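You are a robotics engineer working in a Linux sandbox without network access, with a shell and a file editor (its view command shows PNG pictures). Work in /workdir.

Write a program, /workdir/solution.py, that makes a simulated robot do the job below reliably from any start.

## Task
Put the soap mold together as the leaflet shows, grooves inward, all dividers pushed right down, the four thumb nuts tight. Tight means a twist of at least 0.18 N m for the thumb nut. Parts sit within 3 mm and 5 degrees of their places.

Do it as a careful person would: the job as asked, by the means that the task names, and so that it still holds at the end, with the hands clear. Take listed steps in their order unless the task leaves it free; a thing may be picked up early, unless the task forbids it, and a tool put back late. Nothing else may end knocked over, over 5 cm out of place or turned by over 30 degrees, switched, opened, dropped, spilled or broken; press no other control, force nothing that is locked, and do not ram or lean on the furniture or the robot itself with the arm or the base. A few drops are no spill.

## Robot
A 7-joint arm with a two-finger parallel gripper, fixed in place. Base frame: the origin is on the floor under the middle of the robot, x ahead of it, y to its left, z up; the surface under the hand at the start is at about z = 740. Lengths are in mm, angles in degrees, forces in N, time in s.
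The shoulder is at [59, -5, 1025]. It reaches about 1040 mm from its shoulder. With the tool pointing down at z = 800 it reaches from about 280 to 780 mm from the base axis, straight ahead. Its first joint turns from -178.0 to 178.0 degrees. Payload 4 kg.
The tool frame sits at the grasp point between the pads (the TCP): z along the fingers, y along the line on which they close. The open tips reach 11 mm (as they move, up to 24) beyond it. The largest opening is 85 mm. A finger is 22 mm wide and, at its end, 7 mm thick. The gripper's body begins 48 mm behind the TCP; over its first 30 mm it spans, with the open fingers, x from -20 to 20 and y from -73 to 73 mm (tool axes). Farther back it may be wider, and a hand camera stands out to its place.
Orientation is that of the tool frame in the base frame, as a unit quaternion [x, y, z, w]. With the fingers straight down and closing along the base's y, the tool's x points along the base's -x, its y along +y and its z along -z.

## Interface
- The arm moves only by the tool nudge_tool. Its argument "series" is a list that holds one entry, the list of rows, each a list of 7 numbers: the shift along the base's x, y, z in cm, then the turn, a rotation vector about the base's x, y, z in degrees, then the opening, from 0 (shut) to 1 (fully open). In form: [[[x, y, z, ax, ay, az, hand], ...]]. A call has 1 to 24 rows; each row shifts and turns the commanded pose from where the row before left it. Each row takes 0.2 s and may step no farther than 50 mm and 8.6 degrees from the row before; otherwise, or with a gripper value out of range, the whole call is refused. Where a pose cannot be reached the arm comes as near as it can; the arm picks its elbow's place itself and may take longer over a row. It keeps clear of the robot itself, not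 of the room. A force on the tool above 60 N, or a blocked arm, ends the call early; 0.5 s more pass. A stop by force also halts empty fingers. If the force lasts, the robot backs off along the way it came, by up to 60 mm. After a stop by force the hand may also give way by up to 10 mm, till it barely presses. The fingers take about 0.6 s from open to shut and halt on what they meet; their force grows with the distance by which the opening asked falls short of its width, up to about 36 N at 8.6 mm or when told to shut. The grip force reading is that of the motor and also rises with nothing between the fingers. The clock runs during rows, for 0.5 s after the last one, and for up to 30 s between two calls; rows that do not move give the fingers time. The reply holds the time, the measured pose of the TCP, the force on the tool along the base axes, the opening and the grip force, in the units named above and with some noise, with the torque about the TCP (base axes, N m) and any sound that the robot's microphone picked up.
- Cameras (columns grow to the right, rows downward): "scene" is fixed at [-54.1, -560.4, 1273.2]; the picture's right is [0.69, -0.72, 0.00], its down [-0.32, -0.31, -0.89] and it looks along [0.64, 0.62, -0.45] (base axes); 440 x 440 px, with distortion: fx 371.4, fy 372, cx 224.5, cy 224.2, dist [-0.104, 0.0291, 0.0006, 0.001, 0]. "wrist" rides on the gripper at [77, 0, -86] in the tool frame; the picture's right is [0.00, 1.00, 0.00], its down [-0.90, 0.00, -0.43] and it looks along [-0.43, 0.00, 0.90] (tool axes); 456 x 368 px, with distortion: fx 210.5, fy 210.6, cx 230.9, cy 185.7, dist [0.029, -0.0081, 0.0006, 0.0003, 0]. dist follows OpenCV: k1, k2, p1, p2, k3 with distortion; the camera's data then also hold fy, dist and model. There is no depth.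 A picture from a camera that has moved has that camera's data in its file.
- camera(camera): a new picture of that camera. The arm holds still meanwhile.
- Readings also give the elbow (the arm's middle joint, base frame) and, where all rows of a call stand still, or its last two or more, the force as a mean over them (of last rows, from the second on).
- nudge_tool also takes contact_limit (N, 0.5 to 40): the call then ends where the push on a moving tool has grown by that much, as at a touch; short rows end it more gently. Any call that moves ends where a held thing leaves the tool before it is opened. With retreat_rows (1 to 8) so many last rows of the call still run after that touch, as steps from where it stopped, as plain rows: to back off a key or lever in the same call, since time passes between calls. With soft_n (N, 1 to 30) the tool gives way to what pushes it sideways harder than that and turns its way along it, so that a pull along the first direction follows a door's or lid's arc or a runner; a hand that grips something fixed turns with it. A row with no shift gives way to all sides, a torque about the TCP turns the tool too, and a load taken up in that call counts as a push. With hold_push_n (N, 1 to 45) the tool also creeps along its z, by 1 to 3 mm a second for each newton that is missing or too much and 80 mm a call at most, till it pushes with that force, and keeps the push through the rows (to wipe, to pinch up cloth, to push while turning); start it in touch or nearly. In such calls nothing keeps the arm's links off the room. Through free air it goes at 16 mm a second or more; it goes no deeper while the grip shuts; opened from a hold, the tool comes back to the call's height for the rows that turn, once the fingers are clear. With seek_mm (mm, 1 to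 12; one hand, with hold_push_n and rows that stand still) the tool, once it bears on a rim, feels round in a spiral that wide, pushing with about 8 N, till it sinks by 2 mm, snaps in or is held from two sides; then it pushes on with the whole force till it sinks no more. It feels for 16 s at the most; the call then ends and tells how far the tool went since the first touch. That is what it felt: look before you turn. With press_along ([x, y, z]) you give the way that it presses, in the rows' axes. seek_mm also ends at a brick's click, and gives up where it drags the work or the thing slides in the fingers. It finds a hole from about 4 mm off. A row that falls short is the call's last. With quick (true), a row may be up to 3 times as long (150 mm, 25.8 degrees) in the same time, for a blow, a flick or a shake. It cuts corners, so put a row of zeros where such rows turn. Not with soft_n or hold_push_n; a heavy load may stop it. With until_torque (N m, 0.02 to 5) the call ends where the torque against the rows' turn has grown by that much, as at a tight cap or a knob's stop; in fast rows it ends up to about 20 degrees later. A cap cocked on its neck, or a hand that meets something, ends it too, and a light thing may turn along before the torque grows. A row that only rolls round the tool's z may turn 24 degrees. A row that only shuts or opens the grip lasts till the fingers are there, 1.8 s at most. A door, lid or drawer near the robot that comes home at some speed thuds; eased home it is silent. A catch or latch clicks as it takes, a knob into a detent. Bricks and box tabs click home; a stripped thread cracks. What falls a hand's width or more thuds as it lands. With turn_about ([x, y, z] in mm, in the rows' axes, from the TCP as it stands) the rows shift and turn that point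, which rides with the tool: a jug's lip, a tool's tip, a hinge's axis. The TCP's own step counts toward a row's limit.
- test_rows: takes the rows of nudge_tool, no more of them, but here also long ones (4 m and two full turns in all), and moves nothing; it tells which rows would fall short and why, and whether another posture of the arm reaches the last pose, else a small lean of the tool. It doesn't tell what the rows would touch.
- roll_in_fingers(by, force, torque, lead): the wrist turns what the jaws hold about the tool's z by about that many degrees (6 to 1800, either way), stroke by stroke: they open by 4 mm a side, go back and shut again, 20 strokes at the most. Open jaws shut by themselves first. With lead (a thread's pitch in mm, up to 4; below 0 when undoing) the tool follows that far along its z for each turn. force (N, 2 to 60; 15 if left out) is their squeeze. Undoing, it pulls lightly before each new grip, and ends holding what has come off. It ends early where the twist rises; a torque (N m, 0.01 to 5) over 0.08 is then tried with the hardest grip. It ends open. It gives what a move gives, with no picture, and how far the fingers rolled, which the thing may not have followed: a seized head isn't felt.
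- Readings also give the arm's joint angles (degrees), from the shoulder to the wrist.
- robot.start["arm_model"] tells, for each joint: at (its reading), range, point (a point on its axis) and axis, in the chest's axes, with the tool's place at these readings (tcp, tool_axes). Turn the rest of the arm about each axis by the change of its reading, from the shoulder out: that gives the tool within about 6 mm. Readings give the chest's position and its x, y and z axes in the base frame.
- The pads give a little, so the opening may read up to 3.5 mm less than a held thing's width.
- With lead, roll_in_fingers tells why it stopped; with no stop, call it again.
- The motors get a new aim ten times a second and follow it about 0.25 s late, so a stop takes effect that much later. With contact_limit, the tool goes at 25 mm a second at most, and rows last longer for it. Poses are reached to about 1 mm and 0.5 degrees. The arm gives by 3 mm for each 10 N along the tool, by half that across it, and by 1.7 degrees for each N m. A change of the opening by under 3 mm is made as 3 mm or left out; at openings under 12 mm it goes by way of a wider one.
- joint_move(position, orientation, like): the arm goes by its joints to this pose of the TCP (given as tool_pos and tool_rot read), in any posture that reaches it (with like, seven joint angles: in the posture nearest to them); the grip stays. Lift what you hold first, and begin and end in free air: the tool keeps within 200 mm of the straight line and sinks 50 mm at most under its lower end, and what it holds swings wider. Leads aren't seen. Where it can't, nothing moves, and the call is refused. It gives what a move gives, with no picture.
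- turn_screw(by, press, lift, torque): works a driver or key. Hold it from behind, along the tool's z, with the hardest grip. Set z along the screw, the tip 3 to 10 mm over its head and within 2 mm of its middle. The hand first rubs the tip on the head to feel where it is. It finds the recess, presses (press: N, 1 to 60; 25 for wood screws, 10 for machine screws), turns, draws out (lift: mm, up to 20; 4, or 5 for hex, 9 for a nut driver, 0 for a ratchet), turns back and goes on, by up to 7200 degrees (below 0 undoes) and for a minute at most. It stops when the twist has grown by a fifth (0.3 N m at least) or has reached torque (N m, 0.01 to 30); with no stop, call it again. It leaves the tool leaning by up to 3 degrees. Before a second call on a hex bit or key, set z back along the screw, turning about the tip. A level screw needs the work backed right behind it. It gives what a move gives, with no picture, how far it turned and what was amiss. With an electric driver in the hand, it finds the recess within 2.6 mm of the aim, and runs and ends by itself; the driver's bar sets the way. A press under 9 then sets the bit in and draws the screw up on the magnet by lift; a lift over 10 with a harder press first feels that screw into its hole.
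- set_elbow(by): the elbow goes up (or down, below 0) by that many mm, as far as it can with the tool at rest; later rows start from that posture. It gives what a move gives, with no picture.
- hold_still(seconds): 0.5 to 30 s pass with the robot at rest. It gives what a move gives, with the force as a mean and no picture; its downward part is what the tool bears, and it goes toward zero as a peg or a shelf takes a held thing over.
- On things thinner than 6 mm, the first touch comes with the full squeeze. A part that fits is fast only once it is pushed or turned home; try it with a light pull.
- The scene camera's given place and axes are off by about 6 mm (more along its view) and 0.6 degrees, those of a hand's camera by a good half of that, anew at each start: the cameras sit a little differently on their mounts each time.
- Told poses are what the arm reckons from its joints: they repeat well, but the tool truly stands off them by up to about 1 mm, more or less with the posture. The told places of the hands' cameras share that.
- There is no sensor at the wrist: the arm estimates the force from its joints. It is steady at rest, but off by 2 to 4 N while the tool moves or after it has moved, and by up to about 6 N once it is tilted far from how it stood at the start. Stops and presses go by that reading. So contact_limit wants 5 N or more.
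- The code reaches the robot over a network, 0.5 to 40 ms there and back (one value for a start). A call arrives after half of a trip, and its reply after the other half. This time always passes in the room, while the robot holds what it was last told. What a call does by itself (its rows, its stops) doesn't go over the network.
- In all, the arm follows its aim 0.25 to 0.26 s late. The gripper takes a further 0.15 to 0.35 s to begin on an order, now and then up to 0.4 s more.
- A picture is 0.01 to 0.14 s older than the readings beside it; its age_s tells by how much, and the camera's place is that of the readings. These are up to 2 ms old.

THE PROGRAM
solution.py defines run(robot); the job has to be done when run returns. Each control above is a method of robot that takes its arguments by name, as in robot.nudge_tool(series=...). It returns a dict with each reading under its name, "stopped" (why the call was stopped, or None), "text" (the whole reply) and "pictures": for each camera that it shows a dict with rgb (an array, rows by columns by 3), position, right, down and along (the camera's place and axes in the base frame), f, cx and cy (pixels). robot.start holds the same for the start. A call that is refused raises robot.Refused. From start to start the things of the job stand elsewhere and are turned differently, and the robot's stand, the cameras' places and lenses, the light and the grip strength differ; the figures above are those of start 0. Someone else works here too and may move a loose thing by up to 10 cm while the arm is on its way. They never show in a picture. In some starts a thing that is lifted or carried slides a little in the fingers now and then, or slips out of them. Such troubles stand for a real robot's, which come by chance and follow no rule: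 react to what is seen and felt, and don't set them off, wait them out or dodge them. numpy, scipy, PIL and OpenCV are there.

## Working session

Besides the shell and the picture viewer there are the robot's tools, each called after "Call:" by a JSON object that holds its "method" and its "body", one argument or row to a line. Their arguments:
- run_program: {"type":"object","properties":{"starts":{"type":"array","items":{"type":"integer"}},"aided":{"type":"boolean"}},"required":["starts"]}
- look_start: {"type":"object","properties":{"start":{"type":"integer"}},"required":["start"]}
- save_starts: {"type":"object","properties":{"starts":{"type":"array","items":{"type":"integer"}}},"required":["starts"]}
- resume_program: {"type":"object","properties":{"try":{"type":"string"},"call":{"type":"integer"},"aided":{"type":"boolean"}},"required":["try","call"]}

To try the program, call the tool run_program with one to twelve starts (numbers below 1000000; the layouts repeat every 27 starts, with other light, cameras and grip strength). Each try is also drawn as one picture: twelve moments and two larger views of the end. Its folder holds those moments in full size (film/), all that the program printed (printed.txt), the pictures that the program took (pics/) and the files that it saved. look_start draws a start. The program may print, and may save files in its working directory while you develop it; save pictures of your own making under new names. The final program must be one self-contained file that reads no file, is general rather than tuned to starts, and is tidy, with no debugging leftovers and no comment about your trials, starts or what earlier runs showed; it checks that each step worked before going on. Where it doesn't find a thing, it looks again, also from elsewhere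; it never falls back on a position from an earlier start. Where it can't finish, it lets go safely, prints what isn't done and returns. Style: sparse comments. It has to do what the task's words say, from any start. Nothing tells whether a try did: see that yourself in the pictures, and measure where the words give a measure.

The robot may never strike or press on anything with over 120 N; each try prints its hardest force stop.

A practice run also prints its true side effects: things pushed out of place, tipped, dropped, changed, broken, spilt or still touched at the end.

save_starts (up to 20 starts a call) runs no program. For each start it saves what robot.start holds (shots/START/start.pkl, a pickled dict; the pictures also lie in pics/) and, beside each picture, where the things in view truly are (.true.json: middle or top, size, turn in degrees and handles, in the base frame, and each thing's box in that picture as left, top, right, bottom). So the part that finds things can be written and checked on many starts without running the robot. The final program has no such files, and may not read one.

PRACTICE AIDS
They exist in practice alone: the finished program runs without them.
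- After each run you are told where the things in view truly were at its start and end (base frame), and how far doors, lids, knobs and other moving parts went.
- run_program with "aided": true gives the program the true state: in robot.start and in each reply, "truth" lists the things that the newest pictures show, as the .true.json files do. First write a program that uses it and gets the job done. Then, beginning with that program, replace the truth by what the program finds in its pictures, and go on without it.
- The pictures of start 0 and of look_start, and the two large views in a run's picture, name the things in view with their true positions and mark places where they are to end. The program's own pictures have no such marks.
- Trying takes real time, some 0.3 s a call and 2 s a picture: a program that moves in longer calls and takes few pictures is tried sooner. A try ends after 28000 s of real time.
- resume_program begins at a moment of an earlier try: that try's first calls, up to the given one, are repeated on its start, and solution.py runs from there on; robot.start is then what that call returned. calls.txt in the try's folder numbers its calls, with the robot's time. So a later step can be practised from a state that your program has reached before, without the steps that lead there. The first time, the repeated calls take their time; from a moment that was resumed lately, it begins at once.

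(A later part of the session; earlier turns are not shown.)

```bash
cd /workdir && ls src dev runs | head -100 && wc -l src/*.py && cat dev/mk.sh dev/dbg.py
```

```text
dev:
a4.py
dbg.py
draw.py
e1.py
e2.py
e3.py
e4.py
e5.py
e6.py
env.py
kin.py
last.sh
lib0.py
lib1.py
m0.py
m1.py
m2.py
m3.py
mk.sh
mont.py
pk.py
st.py
sub.py
t1.py
t10.py
t11.py
t12.py
t13.py
t14.py
t2.py
t3.py
t4.py
t5.py
t6.py
t7.py
t8.py
t9.py
vw.py
x0.npy

runs:
002_start1
004_start0
005_start0
006_start0
007_start0
008_start1
009_start22
010_start0
010_start1
010_start10
010_start11
010_start2
010_start3
010_start4
010_start5
010_start6
010_start7
010_start8
010_start9
011_start11
011_start6
011_start9
012_start11
012_start19
012_start4
012_start6
012_start9
013_start1
013_start11
013_start19
013_start4
013_start6
013_start9

src:
00_head.py
10_shapes.py
20_vision.py
30_search.py
40_arm.py
45_grasp.py
50_job.py
   68 src/00_head.py
  146 src/10_shapes.py
  185 src/20_vision.py
  159 src/30_search.py
  131 src/40_arm.py
   57 src/45_grasp.py
  811 src/50_job.py
 1557 total
#!/bin/bash
cd /workdir; cat src/[0-8]*.py dev/dbg.py "$@" > solution.py; python3 -m py_compile solution.py

import pickle,time
cv2.setNumThreads(1)
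np.set_printoptions(precision=2,suppress=True,linewidth=250)
SPY=[None];LOGF=[None]
class Spy:
    def __init__(s,robot): s.r=robot;s.start=robot.start;s.calls=0;s.t=robot.start['time_s'];s.truth=robot.start.get('truth');s.n=0;s.Refused=robot.Refused;SPY[0]=s
    def __getattr__(s,k):
        f=getattr(s.r,k)
        def g(**kw):
            r=f(**kw);s.calls+=1;s.t=r.get('time_s',s.t)
            if k=='camera': s.truth=r.get('truth')
            if r.get('sound'): log('   SOUND',r['sound'])
            if r.get('stopped') and 'contact_limit' not in kw: log('   STOP',r['stopped'])
            return r
        return g
def log(*a):
    if SPY[0] is None:
        if LOGF[0]: print(*a)
        return
    if LOGF[0] is None: LOGF[0]=open('log.txt','w')
    print('%4d'%SPY[0].t,*a,file=LOGF[0],flush=True)
def keep_view(v):
    s=SPY[0];s.n+=1
    pickle.dump(dict(jpg=cv2.imencode('.png',v.rgb.astype(np.uint8))[1],hand=v.hand,mount=v.mount.copy(),focal=v.focal,centre=v.centre,dist=v.dist,gripper=v.gripper.boxes,white=getattr(v,'soft').mean((0,1))/v.rgb.mean((0,1)),carried=[(p.shape.name,p.T) for p in v.carried],truth=s.truth,call=s.calls),open('v%03d.pkl'%s.n,'wb'))
    log('      view',s.n,'call',s.calls)
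SH={'mold base':BASE,'grooved side':SIDE,'mold end':END,'long divider':LONG,'cross divider':CROSS,'clamp batten':BATTEN,'thumb nut':NUT}
def describe(p):
    R=turn(-Z*yaw_of(p.T))@p.T[:3,:3];s='%s %s yaw %.2f rp %s sup %.2f/%d'%(p.shape.name,np.round(p.T[:3,3],1),yaw_of(p.T),np.round(rotvec(R)[:2],1),p.support,p.seen)
    tr=[t for t in (SPY[0] and SPY[0].truth or []) if SH.get(t['name']) is p.shape or (t['name']=='mold base' and p.shape.name=='mold')]
    if tr:
        c=apply(p.T,(0,0,44 if p.shape.name in('mold','base') else p.shape.height/2));t=min(tr,key=lambda t:norm(c-t['centre']))
        s+=' | true d %s yaw %d tilt %d'%(np.round(c-t['centre'],1),t['yaw'],t['tilt'])
    return s
def show(p,tag=''): print(tag,describe(p))
def rep(a,tag,goal=None):
    r=a.reading
    e='' if goal is None else 'err %s %s'%(a.T[:3,3]-goal[:3,3],rotvec(a.T[:3,:3]@goal[:3,:3].T))
    log(tag,a.T[:3,3],e,'F',r['contact_force'],r['ft_torque'],'w',r['grip_width'],r['gripper_force'],r['stopped'] or '')
def truth_parts(tr):
    out=[]
    for t in tr:
        if t['name'] in SH:
            s=SH[t['name']];c=t['centre']
            out.append(Part(s,flat(c[0],c[1],t['foot_top_z'][0] if t['tilt']==0 else c[2]-s.height/2,t['yaw']+(90 if s is BATTEN else 0))))
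    return out
def truth_of(name,p):
    tr=[t for t in (SPY[0].truth or []) if t['name']==name]
    return min(tr,key=lambda t:norm(np.array(t['centre'])-p)) if tr else None
SHAPES={s.name:s for s in (BOARD,BASE,SIDE,END,LONG,CROSS,BATTEN,NUT)}
def keep_job(j,tag):
    P=lambda p:None if p is None else (p.shape.name,p.T,p.square)
    pickle.dump(dict(board=j.board,white=j.white,origin=j.origin,full_grip=j.full_grip,base=P(j.base),held=P(j.held),grip=j.grip,loose=[P(p) for p in j.loose],seats=[P(s.part) for s in j.seats],mount=j.arm.mount,aimed=j.arm.aimed,asked=j.arm.asked,call=SPY[0].calls),open('job_%s.pkl'%tag,'wb'))
def load_job(j,d):
    def P(x):
        if x is None: return None
        p=Part(SHAPES[x[0]],np.array(x[1]));p.square=x[2];return p
    j.board,j.base,j.held=d['board'],P(d['base']),P(d['held']);j.white,j.origin,j.full_grip=d['white'],d['origin'],d['full_grip'];j.grip=d['grip'];j.loose=[P(x) for x in d['loose']];j.surveys=1
    for s,x in zip(j.seats,d['seats']): s.part=P(x)
    j.arm.mount,j.arm.aimed,j.arm.asked=d['mount'],d['aimed'],d['asked'];SPY[0].calls=d['call']
TRUE_NAME={v:k for k,v in SH.items()}
```

```bash
cd /workdir && cat src/00_head.py src/10_shapes.py src/20_vision.py
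```

```text
"""Assembles the soap mold: sides, ends, long dividers, cross dividers, battens, thumb nuts.

Parts are found with the wrist camera by fitting their edge models. Lengths are in mm, angles in
degrees, poses are 4 x 4 matrices in the base frame.
"""
from itertools import product

import cv2
import numpy as np
from scipy.ndimage import gaussian_filter1d
from scipy.spatial.transform import Rotation

X, Y, Z = np.eye(3)


def turn(vector):
    return Rotation.from_rotvec(np.asarray(vector, float), degrees=True).as_matrix()


def rotvec(R):
    return Rotation.from_matrix(R[:3, :3]).as_rotvec(degrees=True)


def pose(p=(0, 0, 0), R=np.eye(3)):
    T = np.eye(4)
    T[:3, :3], T[:3, 3] = R, p
    return T


def flat(x, y, z, yaw=0.0):
    return pose((x, y, z), turn(Z * yaw))


def inv(T):
    return pose(-T[:3, :3].T @ T[:3, 3], T[:3, :3].T)


def apply(T, points):
    return np.asarray(points, float) @ T[:3, :3].T + T[:3, 3]


def shifted(T, by):
    return pose(T[:3, 3] + by, T[:3, :3])


def heading(v):
    return float(np.degrees(np.arctan2(v[1], v[0])))


def yaw_of(T):
    return heading(T[:3, 0])


def tilt_of(T):
    return float(np.degrees(np.arccos(np.clip(T[2, 2], -1, 1))))


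def wrap(angle):
    return (angle + 180) % 360 - 180


def norm(v):
    return float(np.linalg.norm(v))


def unit(v):
    return v / np.maximum(np.linalg.norm(v, axis=-1, keepdims=True), 1e-9)


# ---------------------------------------------------------------- shapes
# A part's origin is the middle of its underside; x runs along it and its grooves face +y.

TABLE_Z, BOARD_Z = 740.0, 749.0
BASE_H, WALL_H, BATTEN_H, NUT_H = 18.0, 45.0, 10.0, 15.0
STUD_X, STUD_Y, STUD_TOP = 129.5, 92.0, 88.0
STUD_STEPS = np.array([STUD_TOP, 69.0])
END_X, LONG_Y, CROSS_X = 115.3, 28.0, 56.0
NUT_R = 13.8
LINER = (220.4, 164.4)
STUDS = [(sx * STUD_X, sy * STUD_Y) for sx in (-1, 1) for sy in (-1, 1)]


class Shape:
    """Points on a part's edges with their directions, and boxes that stand for its bulk."""

    def __init__(self, name, length, width, height):
        self.name, self.length, self.width, self.height = name, length, width, height
        self.points, self.tangents = np.zeros((0, 3)), np.zeros((0, 3))
        self.tags, self.boxes, self.barrels = np.zeros(0, 'U6'), np.zeros((0, 2, 3)), []

    def add(self, points, tangents, tag):
        self.points = np.vstack([self.points, points])
        self.tangents = np.vstack([self.tangents, tangents])
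        self.tags = np.append(self.tags, [tag] * len(points))

    def line(self, a, b, tag):
        a, b = np.array(a, float), np.array(b, float)
        size = norm(b - a)
        count = max(2, int(size / 2 if size < 12 else 3 + size / 5))
        margin = min(1.5, 0.35 * size) / size
        self.add(a + np.linspace(margin, 1 - margin, count)[:, None] * (b - a),
                 np.tile((b - a) / size, (count, 1)), tag)

    def loop(self, corners, z, tag):
        for a, b in zip(corners, corners[1:] + corners[:1]):
            self.line((*a, z), (*b, z), tag)

    def circle(self, x, y, z, radius, count, tag):
        a = np.arange(count) * 2 * np.pi / count
        self.add(np.c_[x + radius * np.cos(a), y + radius * np.sin(a), 0 * a + z],
                 np.c_[-np.sin(a), np.cos(a), 0 * a], tag)

    def prism(self, corners, height):
        self.loop(corners, height, 'top')
        self.loop(corners, 0.0, 'foot')
        for c in corners:
            self.line((*c, 0), (*c, height), 'post')

    def box(self, x0, x1, y0, y1, z0, z1):
        self.boxes = np.r_[self.boxes, [[[x0, y0, z0], [x1, y1, z1]]]]


def rectangle(length, width):
    x, y = length / 2, width / 2
    return [(-x, -y), (x, -y), (x, y), (-x, y)]


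def spans(length, gaps, gap):
    cuts = [-length / 2] + [g + s * gap / 2 for g in gaps for s in (-1, 1)] + [length / 2]
    return list(zip(cuts[::2], cuts[1::2]))


def grooved_board(name, length, width, at, groove, depth, hole=0.0, hole_at=STUD_X):
    s, y = Shape(name, length, width, WALL_H), width / 2
    corners = rectangle(length, width)[:3]
    for g in (at, -at):
        corners += [(g + groove / 2, y), (g + groove / 2, y - depth),
                    (g - groove / 2, y - depth), (g - groove / 2, y)]
    s.prism(corners + [(-length / 2, y)], WALL_H)
    s.box(-length / 2, length / 2, -y, y - depth, 0, WALL_H)
    for a, b in spans(length, (-at, at), groove):
        s.box(a, b, -y, y, 0, WALL_H)
    for x in (-hole_at, hole_at) if hole else ():
        s.circle(x, 0, WALL_H, hole / 2, 16, 'hole')
    return s


def divider(name, length, slots, upward, slot=4.6, width=4.0):
    s, y, half = Shape(name, length, width, WALL_H), width / 2, WALL_H / 2
    cut, whole = (WALL_H, 0.0) if upward else (0.0, WALL_H)
    s.loop(rectangle(length, width), whole, 'foot' if upward else 'top')
    s.box(-length / 2, length / 2, -y, y, min(whole, half), max(whole, half))
    for a, b in spans(length, slots, slot):
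        corners = [(a, -y), (b, -y), (b, y), (a, y)]
        s.loop(corners, cut, 'top' if upward else 'foot')
        s.box(a, b, -y, y, 0, WALL_H)
        for c in corners:
            s.line((*c, cut), (*c, whole if abs(c[0]) == length / 2 else half), 'post')
    return s


def batten_shape(hole=8.0, hole_at=STUD_Y, length=204.0, width=34.0):
    s = Shape('batten', length, width, BATTEN_H)
    s.prism(rectangle(length, width), BATTEN_H)
    s.box(-length / 2, length / 2, -width / 2, width / 2, 0, BATTEN_H)
    for x in (-hole_at, hole_at):
        s.circle(x, 0, BATTEN_H, hole / 2, 16, 'hole')
    return s


def base_shape(liner=LINER, liner_z=BASE_H + 0.2, stud_x=STUD_X, stud_y=STUD_Y, top=STUD_TOP):
    s = Shape('base', 300.0, 204.0, BASE_H)
    s.prism(rectangle(300.0, 204.0), BASE_H)
    s.box(-150, 150, -102, 102, 0, BASE_H)
    s.loop(rectangle(*liner), liner_z, 'liner')
    s.barrels = [(sx * stud_x, sy * stud_y, 3.0, top - 24, top - 3) for sx in (-1, 1) for sy in (-1, 1)]
    return s


def nut_shape(radius=NUT_R, hole=6.0):
    s = Shape('nut', 2 * radius, 2 * radius, NUT_H)
    for z in (0.0, NUT_H):
        s.circle(0, 0, z, radius, 36, 'rim')
        s.circle(0, 0, z, hole / 2, 12, 'hole')
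    s.barrels = [(0, 0, radius, 2, NUT_H - 2)]
    for a in np.radians([15, 30, 45, 60, 75]):
        x, y = radius * np.cos(a), radius * np.sin(a)
        s.box(-x, x, -y, y, 0, NUT_H)
    return s


def blocks(name, boxes):
    s = Shape(name, 0, 0, 0)
    for x0, x1, y0, y1, z0, z1 in boxes:
        s.box(x0, x1, y0, y1, z0, z1)
        s.loop([(x0, y0), (x1, y0), (x1, y1), (x0, y1)], z1, 'top')
    return s


# in the frame of the board's top, whose y points away from the robot
BOARD = blocks('board', [(-440, 440, -170, 170, TABLE_Z - BOARD_Z, 0)])
RACKS = blocks('racks', [(x0, x1, s * y - 8, s * y + 8, 0, 13) for x0, x1, y in ((180, 372, 68), (-375, -290, 60))
                         for s in (-1, 1)])
RACK_SLOTS = {'end': (-355, -310), 'long divider': (200, 238), 'cross divider': (276, 314, 352)}
TABLE_AREA = (-560, -235, 600, 195)
POSTS = blocks('studs', [(x - 3, x + 3, y - 3, y + 3, 0, STUD_TOP) for x, y in STUDS])
BASE = base_shape()
SIDE = grooved_board('side', 300.0, 20.0, END_X, 11.2, 5.0, hole=8.0)
END = grooved_board('end', 173.0, 10.0, LONG_Y, 5.0, 3.5)
LONG = divider('long divider', 226.0, (-CROSS_X, 0, CROSS_X), True)
CROSS = divider('cross divider', 162.0, (-LONG_Y, LONG_Y), False)
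BATTEN = batten_shape()
NUT = nut_shape()


# ---------------------------------------------------------------- edge fitting

VIEW_ERROR = np.array([0.3, 0.3, 0.3, 0.05, 0.05, 0.05])
FIXED = np.zeros(6)


def tip_length(opening):
    """How far the fingertips reach beyond the TCP at this opening."""
    return float(np.interp(opening, [0, 20, 40, 60, 85], [24.3, 23.6, 21.8, 18.4, 11.0]))


def gripper_shape(opening):
    s, y, tip = Shape('gripper', 0, 0, 0), opening / 2, tip_length(opening)
    for side in (-1, 1):
        s.box(-13.5, 13.5, *sorted((side * (y - 1.5), side * (y + 11))), -50, tip + 2)
        s.box(-13.5, 13.5, *sorted((side * (y - 1.5), side * (y + 19))), -50, tip - 12)
        s.box(-22, 22, *sorted((side * (y - 6), side * 85)), -100, tip - 36)
    s.box(-22, 22, -55, 55, -120, -46)
    return s


class Part:
    def __init__(self, shape, T):
        self.shape, self.T = shape, T
        self.support, self.seen, self.spread = 0.0, 0, np.full(6, np.inf)
        self.merit, self.square = 0.0, False


class View:
    """A wrist picture, taken with the hand at `hand` and the camera at `mount` on the hand."""

    def __init__(self, picture, hand, opening, mount):
        self.hand, self.mount, self.carried = hand, mount, []
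        self.focal = np.array([picture['f'], picture.get('fy', picture['f'])])
        self.centre = np.array([picture['cx'], picture['cy']])
        self.dist = np.array(picture.get('dist', np.zeros(5)), float)
        self.rgb = np.asarray(picture['rgb'], np.float32)
        self.gripper = gripper_shape(opening)
        self.soft = cv2.GaussianBlur(self.rgb, (3, 3), 0.6)

    @property
    def eye(self):
        return self.hand @ self.mount

    def project(self, points):
        """Pixels of these points, and which of them lie in the picture."""
        c = apply(inv(self.eye), points)
        depth = np.maximum(c[..., 2], 1.0)
        x, y = np.clip(c[..., 0] / depth, -1.5, 1.5), np.clip(c[..., 1] / depth, -1.5, 1.5)
        k1, k2, p1, p2, k3 = self.dist
        r = x * x + y * y
        g = 1 + r * (k1 + r * (k2 + r * k3))
        uv = np.stack([x * g + 2 * p1 * x * y + p2 * (r + 2 * x * x),
                       y * g + p1 * (r + 2 * y * y) + 2 * p2 * x * y], -1) * self.focal + self.centre
        size = np.array(self.rgb.shape[1::-1])
        return uv, (c[..., 2] > 25) & (uv > 4).all(-1) & (uv < size - 5).all(-1)

    def hidden(self, points, parts):
        eye, out = self.eye[:3, 3], np.zeros(len(points), bool)
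        for shape, T in [(p.shape, p.T) for p in parts + self.carried] + [(self.gripper, self.hand)] if len(points) else ():
            start, ends = (eye - T[:3, 3]) @ T[:3, :3], (points - T[:3, 3]) @ T[:3, :3]
            low, high = shape.boxes[:, 0] + 0.1, shape.boxes[:, 1] - 0.1
            if ((np.maximum(start, ends.max(0)) < low.min(0)) | (np.minimum(start, ends.min(0)) > high.max(0))).any():
                continue
            ray = (ends - start + 1e-9).T[:, None]
            a, b = (low - start).T[..., None] / ray, (high - start).T[..., None] / ray
            enter, leave = np.minimum(a, b).max(0), np.maximum(a, b).min(0)
            out |= ((enter < leave) & (enter < 1) & (leave > 0)).any(0)
        return out

    def colours(self, points, parts):
        """The colours at those of the points that are in sight."""
        uv, seen = self.project(points)
        u, v = np.round(uv[seen & ~self.hidden(points, parts)]).astype(int).T
        return self.soft[v, u]

    def outline(self, part, scene):
        """The part's visible edge points: own coordinates, directions, pixels and pixel normals."""
        s, eye = part.shape, apply(inv(part.T), self.eye[:3, 3])
        points, tangents = [s.points], [s.tangents]
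        for x, y, radius, z0, z1 in s.barrels:
            across = np.cross(unit(np.array([x - eye[0], y - eye[1], 0])), Z) * radius
            axis = np.linspace((x, y, z0), (x, y, z1), 6)
            points += [axis - across, axis + across]
            tangents += [np.tile(Z, (12, 1))]
        points, tangents = np.vstack(points), np.vstack(tangents)
        world = apply(part.T, points)
        uv, keep = self.project(world)
        keep[keep] = ~self.hidden(world[keep], [part] + [p for p in scene if p is not part])
        points, tangents, uv = points[keep], tangents[keep], uv[keep]
        along = self.project(apply(part.T, points + 0.2 * tangents))[0] - uv
        keep = np.linalg.norm(along, axis=1) > 0.03
        return points[keep], tangents[keep], uv[keep], unit(along[keep])[:, ::-1] * [1, -1]

    def edges(self, uv, normal, reach):
        """Offset and relative strength of the colour edge nearest to each pixel along its normal."""
        steps = np.arange(-reach - 2, reach + 2.01, 0.5)
        along = normal[:, ::-1] * [-1, 1]
        profile = 0
        for side in (-1, 0, 1):
            at = (uv + side * along)[:, None] + normal[:, None] * steps[:, None]
            profile = profile + cv2.remap(self.rgb, at.astype(np.float32), None, cv2.INTER_CUBIC,
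                                          borderMode=cv2.BORDER_REPLICATE) / 3
        slope = 2 * np.linalg.norm(gaussian_filter1d(profile, 1.3, axis=1, order=1, mode='nearest'), axis=2)
        peak = (slope >= np.roll(slope, 1, 1)) & (slope > np.roll(slope, -1, 1)) & (np.abs(steps) <= reach)
        merit = np.minimum(slope, 30) * peak * np.exp(-(steps / reach) ** 2)
        i, k = np.clip(merit.argmax(1), 1, len(steps) - 2), np.arange(len(uv))
        a, b, c = slope[k, i - 1], slope[k, i], slope[k, i + 1]
        offset = steps[i] + 0.25 * np.clip((a - c) / np.minimum(a - 2 * b + c, -1e-6), -1, 1)
        return offset, b * peak[k, i] / (3 + 0.02 * profile[k, i].mean(1))


def crowded(uv, normal):
    """Edge points that lie too near to a parallel edge to be told from it."""
    d = uv[:, None] - uv[None]
    across = np.abs((d * normal[:, None]).sum(2))
    return ((across > 0.5) & (across < 2.8) & ((d ** 2).sum(2) < 36) & (np.abs(normal @ normal.T) > 0.98)).any(1)


def twist(x):
    return pose(x[:3], turn(x[3:]))


def untwist(T):
    return np.r_[T[:3, 3], rotvec(T)]


def lever(gradient, points):
    return np.c_[gradient, np.radians(np.cross(points, gradient))]


def fit(views, parts, slack, scene=(), reaches=(6, 4, 2.5, 2, 1.5, 1.5), view_error=VIEW_ERROR, mount_error=FIXED):
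    """Moves the parts (and the views, a little) until the model edges lie on the pictures' edges.

    slack holds the deviations to expect of a part along and about its own axes. With mount_error
    the camera's mount, which all views share, is corrected as well.
    """
    scene = list(parts) + [p for p in scene if p not in parts]
    n, m = len(parts), len(views)
    sigma = np.r_[np.broadcast_to(slack, (n, 6)).ravel(), np.tile(view_error, m), mount_error] + 1e-4
    first, told, mount = [p.T for p in parts], [v.hand for v in views], views[0].mount
    told_mount = mount.copy()
    for reach in reaches:
        found = []
        for j, view in enumerate(views):
            for i, part in enumerate(parts):
                points, tangents, uv, normal = view.outline(part, scene)
                if len(points):
                    offset, strength = view.edges(uv, normal, reach)
                    found.append((i, j, points, np.abs(tangents).argmax(1), normal, uv + normal * offset[:, None],
                                  np.where(crowded(uv, normal), 0.1, 1), strength))
        for _ in range(3):
            state = np.concatenate([untwist(inv(a) @ p.T) for a, p in zip(first, parts)]
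                                   + [untwist(inv(a) @ v.hand) for a, v in zip(told, views)]
                                   + [untwist(inv(told_mount) @ mount)])
            H, g = np.diag(sigma ** -2), state / sigma ** 2
            seen, good = np.zeros((n, 3)), np.zeros((n, 3))
            for i, j, points, axis, normal, edge, weight, strength in found:
                view, T = views[j], parts[i].T
                world = apply(T, points)
                miss = ((view.project(world)[0] - edge) * normal).sum(1)
                c = apply(inv(view.eye), world)
                slope = np.c_[normal, -(normal * c[:, :2]).sum(1) / c[:, 2]] * view.focal[0] / c[:, 2:]
                out = slope @ view.eye[:3, :3].T
                J = np.c_[lever(out @ T[:3, :3], points),
                          -lever(out @ view.hand[:3, :3], apply(inv(view.hand), world)), -lever(slope, c)]
                w = weight * np.clip(strength - 0.6, 0, 1.5) / (1 + (miss / max(0.3, reach / 4)) ** 2) ** 2 / 0.24
                at = np.r_[6 * i:6 * i + 6, 6 * (n + j):6 * (n + j) + 6, 6 * (n + m):6 * (n + m) + 6]
                H[np.ix_(at, at)] += J.T @ (J * w[:, None])
                g[at] += J.T @ (w * miss)
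                seen[i] += np.bincount(axis, weight, 3)
                good[i] += np.bincount(axis, weight * (np.abs(miss) < 0.75) * (strength > 0.8), 3)
            step = -np.linalg.solve(H, g).reshape(-1, 6)
            mount[:] = mount @ twist(step[-1])
            for part, x in zip(parts, step):
                part.T = part.T @ twist(x)
            for view, x in zip(views, step[n:]):
                view.hand = view.hand @ twist(x)
    spread = np.sqrt(np.diag(np.linalg.inv(H))).reshape(-1, 6)
    for i, part in enumerate(parts):
        share = np.sqrt(seen[i]) + 1e-6
        part.seen, part.spread = int(seen[i].sum()), spread[i]
        part.support = float((good[i] / share).sum() / share.sum())
```

```bash
cd /workdir && cat src/30_search.py src/40_arm.py src/45_grasp.py
```

```text
# ---------------------------------------------------------------- searching

CELL = 2.0
WORK_AREA = (280.0, -600.0, 960.0, 800.0)
# log(green / red), log(blue / green), least and greatest brightness
COLOURS = {BASE: (-0.02, -0.04, 150, 999), SIDE: (-0.38, -0.47, 45, 170), END: (-0.38, -0.47, 45, 170),
           LONG: (-0.01, -0.03, 110, 999), CROSS: (0.16, 0.07, 70, 999), BATTEN: (-0.28, -0.23, 25, 190),
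           NUT: (0.0, 0.0, 0, 100)}


def likeness(rgb, shape):
    warm, yellow, darkest, lightest = COLOURS[shape]
    r, g, b = cv2.split(cv2.log(rgb + 4))
    light = rgb.mean(2)
    return (np.exp(-((g - r - warm) / 0.16) ** 2 - ((b - g - yellow) / 0.18) ** 2)
            * np.clip(np.minimum(light - darkest, lightest - light) / 20 + 1, 0, 1))


class Plan:
    """The views laid into one level plane: where they agree on edges and on a part's colour."""

    def __init__(self, views, shape, z, area):
        self.corner = np.array(area[:2])
        x, y = np.meshgrid(*[np.arange(a, b, 4 * CELL) + 2 * CELL for a, b in zip(area, area[2:])], indexing='ij')
        grid, size = np.stack([x, y, 0 * x + z], -1), (4 * x.shape[1], 4 * x.shape[0])
        total, count = np.zeros((3, *size[::-1]), np.float32), 1e-3
        for view in views:
            uv, seen = view.project(grid)
            seen[seen] = ~view.hidden(grid[seen], [])
            if not seen.any():
                continue
            seen = cv2.resize(seen.astype(np.float32), size) > 0.9
            rgb = cv2.remap(view.soft, cv2.resize(uv.astype(np.float32), size), None, cv2.INTER_LINEAR)
            gx, gy = (cv2.Sobel(cv2.log(rgb + 12), -1, *d, scale=1 / 8) for d in ((0, 1), (1, 0)))
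            xx, yy, xy = (cv2.GaussianBlur(cv2.transform(m, np.ones((1, 3))), (3, 3), 0)
                          for m in (gx * gx, gy * gy, gx * gy))
            total += np.array([(yy - xx) / (xx + yy + 0.004), -2 * xy / (xx + yy + 0.004), likeness(rgb, shape)]) * seen
            count = count + seen.astype(np.float32)
        self.margin = int((shape.length / 2 + 30) / CELL)
        self.cos, self.sin, self.colour = np.pad(total / count, [(0, 0)] + [(self.margin,) * 2] * 2, 'edge')
        self.size = total.shape[1:]

    def mean(self, layer, offsets):
        """For each cell, the mean of the layer at these offsets from it."""
        out = np.zeros(self.size, np.float32)
        for i, j in np.round(np.asarray(offsets) / CELL).astype(int) + self.margin:
            out += layer[i:i + self.size[0], j:j + self.size[1]]
        return out / len(offsets)

    def peaks(self, score, count, least, apart):
        for _ in range(count):
            cell = np.unravel_index(score.argmax(), score.shape)
            if score[cell] < least:
                return
            yield cell, self.corner + (np.array(cell) + 0.5) * CELL
            cv2.circle(score, (int(cell[1]), int(cell[0])), int(apart / CELL), 0, -1)

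    def rectangles(self, length, width, count):
        """Middles and headings of the best matches to a rectangle."""
        along, across = np.linspace(-0.5, 0.5, 10) * (length - 8), np.array([-0.3, 0.3]) * width
        flanks = [(u, s * width / 2) for u in along for s in (-1, 1)]
        tips = [(s * length / 2, v) for v in across for s in (-1, 1)]
        beyond = [(s * (length / 2 + 10), v) for v in across for s in (-1, 1)]
        face = [(u, across[i % 2] * (width > 8)) for i, u in enumerate(along)]
        best, yaws = np.zeros(self.size, np.float32), np.zeros(self.size, np.float32)
        for yaw in np.linspace(0, 180, int(length / 3), endpoint=False):
            R, a = turn(Z * yaw)[:2, :2].T, np.radians(2 * yaw)
            edge = self.cos * np.float32(np.cos(a)) + self.sin * np.float32(np.sin(a))
            score = (np.maximum(self.mean(edge, flanks @ R) - 0.15 * self.mean(edge, tips @ R), 0)
                     * (self.mean(self.colour, face @ R) - 0.15 * self.mean(self.colour, beyond @ R)))
            yaws[score > best] = yaw
            best = np.maximum(best, score)
        return [(*xy, yaws[cell]) for cell, xy in self.peaks(best, count, 0.12, 24)]

    def discs(self, radius, count):
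        ring = np.c_[np.cos(np.arange(12) * np.pi / 6), np.sin(np.arange(12) * np.pi / 6)]
        inside = self.mean(self.colour, np.r_[ring[::2] * 0.4 * radius, ring * 0.7 * radius])
        score = inside - 1.2 * self.mean(self.colour, ring * (radius + 12))
        return [(*xy, 0.0) for _, xy in self.peaks(score, count, 0.2, 1.7 * radius)]


HALF_TURN = flat(0, 0, 0, 180)
# rough height of the top of a loose part, and how loosely it may lie (mm and degrees)
RESTING = {SIDE: (792.0, (6, 6, 5, 2, 2, 3)), END: (793.0, (6, 6, 4, 1.5, 1.5, 3)),
           LONG: (794.0, (6, 3, 2, 1, 1, 3)), CROSS: (794.0, (6, 3, 2, 1, 1, 3)),
           BATTEN: (755.0, (8, 8, 6, 12, 4, 4)), NUT: (760.0, (5, 5, 6, 20, 20, 0))}


def around(point, reach):
    return (point[0] - reach, point[1] - reach, point[0] + reach, point[1] + reach)


def middle(part):
    return apply(part.T, (0, 0, part.shape.height / 2))


def gap(points, part):
    """Distances of these points from the part's bulk."""
    local, boxes = apply(inv(part.T), points)[..., None, :], part.shape.boxes
    return np.linalg.norm(np.maximum(np.maximum(boxes[:, 0] - local, local - boxes[:, 1]), 0), axis=-1).min(-1)


def overlap(a, b):
    spine = np.linspace((-0.45, 0, 0.5), (0.45, 0, 0.5), 15) * (a.shape.length, 0, a.shape.height)
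    return (gap(apply(a.T, spine), b) < 0.25 * a.shape.width + 1).sum() > 1


def refine(part, views, scene, slack=None):
    """Fits a loose part, trying the ways round that a rough search can't tell apart."""
    shape, starts = part.shape, [part.T]
    if shape in (SIDE, END):
        starts.append(part.T @ HALF_TURN)
    if shape is NUT:
        centre = np.r_[middle(part)[:2], BOARD_Z + 3]
        starts += [pose(centre, turn(Z * way) @ turn(Y * tilt)) @ flat(0, 0, -NUT_H / 2)
                   for tilt, count in ((30, 4), (-65, 2), (90, 2)) for way in np.arange(count) * 90]
    tries = []
    for T in starts:
        tries.append(Part(shape, T))
        fit(views, tries[-1:], RESTING[shape][1] if slack is None else slack, scene, (4, 2.5, 1.5, 1.5), FIXED)
        if shape is NUT and tries[0].support > 0.7:
            break
    best = max(tries, key=lambda p: p.support)
    if best.T[2, 2] < 0 and shape is NUT:
        best.T = best.T @ pose((0, 0, NUT_H), turn(X * 180))
    return best


def find(shape, views, area, scene, count):
    """The likeliest loose parts of this shape in the area, the best first. Nothing in scene is found."""
    z = RESTING[shape][0]
    plan = Plan(views, shape, z, area)
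    guesses = plan.discs(NUT_R, count + 4) if shape is NUT else plan.rectangles(shape.length, shape.width, count + 3)
    found = []
    for rank, (x, y, yaw) in enumerate(guesses):
        part = Part(shape, flat(x, y, z - shape.height, yaw))
        if not any(overlap(part, p) for p in scene):
            part = refine(part, views, scene + [p for p in found if not overlap(part, p)])
            part.merit = part.support - 0.02 * rank
            log('    cand', describe(part))  #DBG
            if part.support > 0.4 and part.seen > 25 and not any(overlap(part, p) for p in scene):
                rivals = [p for p in found if overlap(part, p)]
                if all(part.merit > p.merit for p in rivals):
                    found = [p for p in found if p not in rivals] + [part]
    return sorted(found, key=lambda p: -p.merit)[:count]


def merged(parts):
    """One rigid part, in the frame of the first, for parts that stand square to it."""
    whole = Shape('mold', 300.0, 204.0, STUD_TOP)
    for part in parts:
        T, s = inv(parts[0].T) @ part.T, part.shape
        whole.add(apply(T, s.points), s.tangents @ T[:3, :3].T, '')
        whole.barrels += [(*apply(T, (x, y, 0))[:2], r, z0 + T[2, 3], z1 + T[2, 3]) for x, y, r, z0, z1 in s.barrels]
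        boxes = np.sort(apply(T, s.boxes), axis=1)
        whole.boxes = np.r_[whole.boxes, boxes + [[0.3], [-0.3]]]
    return Part(whole, parts[0].T)

# ---------------------------------------------------------------- arm

DOWN = np.diag([1.0, -1.0, -1.0])
SHOULDER = np.array([60.0, 0.0, 1025.0])
UPPER_ARM, FOREARM, WRIST_TO_TCP = 420.8, 314.3, 309.5
FULL_OPENING = 85.0
ROW_UNITS = np.array([10, 10, 10, 1, 1, 1])


class Trouble(Exception):
    """A step did not work."""


class Dropped(Trouble):
    """A part has left the fingers."""


def aim(p, side=0.0, lean=0.0):
    """A hand pose pointing down with its camera toward heading `side`, leaning toward the camera."""
    return pose(p, turn(Z * side) @ turn(-Y * lean) @ DOWN)


def wrist_of(T):
    return T[:3, 3] - WRIST_TO_TCP * T[:3, 2] - SHOULDER


def lean_and_roll(T):
    """The hand's lean as a rotation vector, and its roll measured from the arm's own heading."""
    axis = np.cross(-Z, T[:3, 2])
    lean = unit(axis) * np.degrees(np.arctan2(norm(axis), -T[2, 2]))
    return lean, wrap(heading(turn(-lean) @ T[:3, 0]) - heading(wrist_of(T)))


def reachable(T, stretch=726.0):
    w = wrist_of(T)
    return 255 < norm(w) < stretch and norm(w[:2]) > 150 and abs(lean_and_roll(T)[1]) < 160


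def elbow_up(T):
    """Joint angles near those that reach T with the elbow on top."""
    w = wrist_of(T)
    d = min(norm(w), UPPER_ARM + FOREARM - 1)
    bend = 180 - np.degrees(np.arccos((UPPER_ARM ** 2 + FOREARM ** 2 - d * d) / (2 * UPPER_ARM * FOREARM)))
    raise_ = np.degrees(np.arccos((UPPER_ARM ** 2 + d * d - FOREARM ** 2) / (2 * UPPER_ARM * d)))
    upper = 90 - np.degrees(np.arcsin(w[2] / norm(w))) - raise_
    lean, roll = lean_and_roll(T)
    return [float(a) for a in (heading(w), upper, 0, bend, 0, 180 - upper - bend - norm(lean), roll)]


def difference(A, B):
    return np.r_[B[:3, 3] - A[:3, 3], rotvec(B[:3, :3] @ A[:3, :3].T)]


def between(A, B, step, angle=8.0):
    """Poses from A to B, easing in and out; the wrist never rolls through its stop."""
    (lean_a, roll_a), (lean_b, roll_b) = lean_and_roll(A), lean_and_roll(B)
    side_a, side_b = roll_a + heading(wrist_of(A)), roll_b + heading(wrist_of(B))
    size = max(norm(B[:3, 3] - A[:3, 3]) / step, (norm(lean_b - lean_a) + abs(side_b - side_a)) / angle)
    count = max(1, int(np.ceil(size)))
    paces = np.r_[0.5, np.ones(count - 1), 0.5] if count > 1 else np.ones(1)
    return [pose(A[:3, 3] + s * (B[:3, 3] - A[:3, 3]),
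                 turn(lean_a + s * (lean_b - lean_a)) @ turn(Z * (side_a + s * (side_b - side_a))) @ DOWN)
            for s in np.cumsum(paces) / paces.sum()]


class Arm:
    def __init__(self, robot):
        self.robot, self.reading = robot, robot.start
        self.asked = FULL_OPENING
        self.aimed = self.T
        picture = robot.start['pictures']['wrist']
        u, _, vt = np.linalg.svd(np.array([picture[k] for k in ('right', 'down', 'along')], float).T)
        self.mount = inv(self.T) @ pose(picture['position'], u @ vt)

    @property
    def T(self):
        return pose(self.reading['tool_pos'], Rotation.from_quat(self.reading['tool_rot']).as_matrix())

    @property
    def opening(self):
        return self.reading['grip_width']

    @property
    def force(self):
        return np.array(self.reading['contact_force'])

    def look(self):
        return View(self.robot.camera(camera='wrist')['pictures']['wrist'], self.T, self.opening, self.mount)

    def follow(self, path, **options):
        """Runs through these poses, one a row; tells why the arm was stopped, if it was."""
        for i in range(0, len(path), 24):
            rows = []
            for T in path[i:i + 24]:
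                row = np.round(difference(self.aimed, T) / ROW_UNITS, 2)
                self.aimed = pose(self.aimed[:3, 3] + 10 * row[:3], turn(row[3:]) @ self.aimed[:3, :3])
                rows.append([float(v) for v in (*row, self.asked / FULL_OPENING)])
            self.reading = self.robot.nudge_tool(series=[rows], **options)
            if self.reading['stopped']:
                self.aimed = self.T
                return self.reading['stopped']
        return None

    def move(self, *goals, step=45.0, **options):
        path = [self.aimed]
        for goal in goals:
            path += between(path[-1], goal, step)
        return self.follow(path[1:], **options)

    def slide(self, by, step=45.0, **options):
        return self.move(shifted(self.aimed, by), step=step, **options)

    def grip(self, opening):
        self.asked = float(np.clip(opening, 0, FULL_OPENING))
        self.follow([self.aimed])

    def roll(self, by, torque):
        """Screws what is between the fingers; gives the angle rolled and whether it came to the torque."""
        self.reading = self.robot.roll_in_fingers(by=by, force=15, torque=torque, lead=float(np.sign(by)))
        self.aimed, self.asked = self.T, self.opening
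        log('  roll', by, self.reading['fingers rolled'], self.reading['stopped'], self.T[:3, 3], lean_and_roll(self.T)[1])  #DBG
        return self.reading['fingers rolled'], 'torque' in (self.reading['stopped'] or '')

    def unfold(self, T):
        """Goes to T by the joints, into the posture with the elbow on top."""
        self.reading = self.robot.joint_move(
            position=[float(v) for v in T[:3, 3]], like=elbow_up(T),
            orientation=[float(v) for v in Rotation.from_matrix(T[:3, :3]).as_quat()])
        self.aimed = self.T if self.reading['stopped'] else T



# ---------------------------------------------------------------- grasps and viewpoints

FINGER_HALF_WIDTH = 11.0
TRAVEL_Z = 915.0


def hand_bulk(opening):
    s, y, tip = Shape('hand', 0, 0, 0), opening / 2, tip_length(opening) - 1
    for side in (-1, 1):
        s.box(-11, 11, *sorted((side * y, side * (y + 7.5))), -50, tip)
        s.box(-11, 11, *sorted((side * y, side * (y + 16))), -50, tip - 16)
        s.box(-20, 20, *sorted((side * y, side * max(52, y + 31))), -80, tip - 38)
    s.box(-20, 20, -52, 52, -80, -48)
    s.box(-46, 46, -46, 46, -200, -78)
    s.box(46, 98, -30, 30, -125, -70)
    return s


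def clearance(hand, opening, parts):
    """How near the hand comes to the table and these parts."""
    bulk = Part(hand_bulk(opening), hand)
    corners = apply(hand, [(b[i, 0], b[j, 1], b[1, 2]) for b in bulk.shape.boxes for i in (0, 1) for j in (0, 1)])
    near = [p for p in parts if gap(hand[:3, 3], p) < 130]
    return min([corners[:, 2].min() - TABLE_Z] + [gap(corners, p).min() for p in near]
               + [gap(apply(p.T, p.shape.points), bulk).min() for p in near])


def grasp(shape, offset, side, lean, depth, skew=0.0):
    """The hand's pose in the part's frame, with the lowest fingertip corner `depth` under its top."""
    a, tip = np.radians(lean), tip_length(shape.width) - 1
    z = shape.height - depth + tip * np.cos(a) + FINGER_HALF_WIDTH * abs(np.sin(a))
    back = np.tan(a) * (z - shape.height + depth / 2)
    return flat(0, 0, 0, side) @ flat(offset, 0, 0, skew) @ aim((-back, 0, z), 0, lean)


def raised(T, z):
    """T lifted to z, and drawn toward the robot as far as the arm's reach demands."""
    T = shifted(T, Z * max(0.0, z - T[2, 3]))
    while norm(wrist_of(T)) > 724:
        T = shifted(T, -5 * unit(wrist_of(T) * [1, 1, 0]))
    return T


def vantage(point, eye_z, mount, leans=(25, 35, 15, 45, 5, 55, -5)):
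    """A hand pose from which the camera, at height eye_z, sees the point clear of the fingers."""
    side = 0.6 * heading(point)
    for lean in leans:
        eye = np.r_[point[:2], eye_z] - (eye_z - point[2]) * np.tan(np.radians(lean - 14)) * (turn(Z * side) @ X)
        T = aim((0, 0, 0), side, lean)
        T = shifted(T, eye - T[:3, :3] @ mount[:3, 3])
        if reachable(T):
            return T
    if norm(point[:2]) > 500:
        return raised(aim(np.r_[point[:2], eye_z - 110], side, max(leans)), 0)
    return aim(np.r_[360 * unit(point[:2]), eye_z - 90], side)
```

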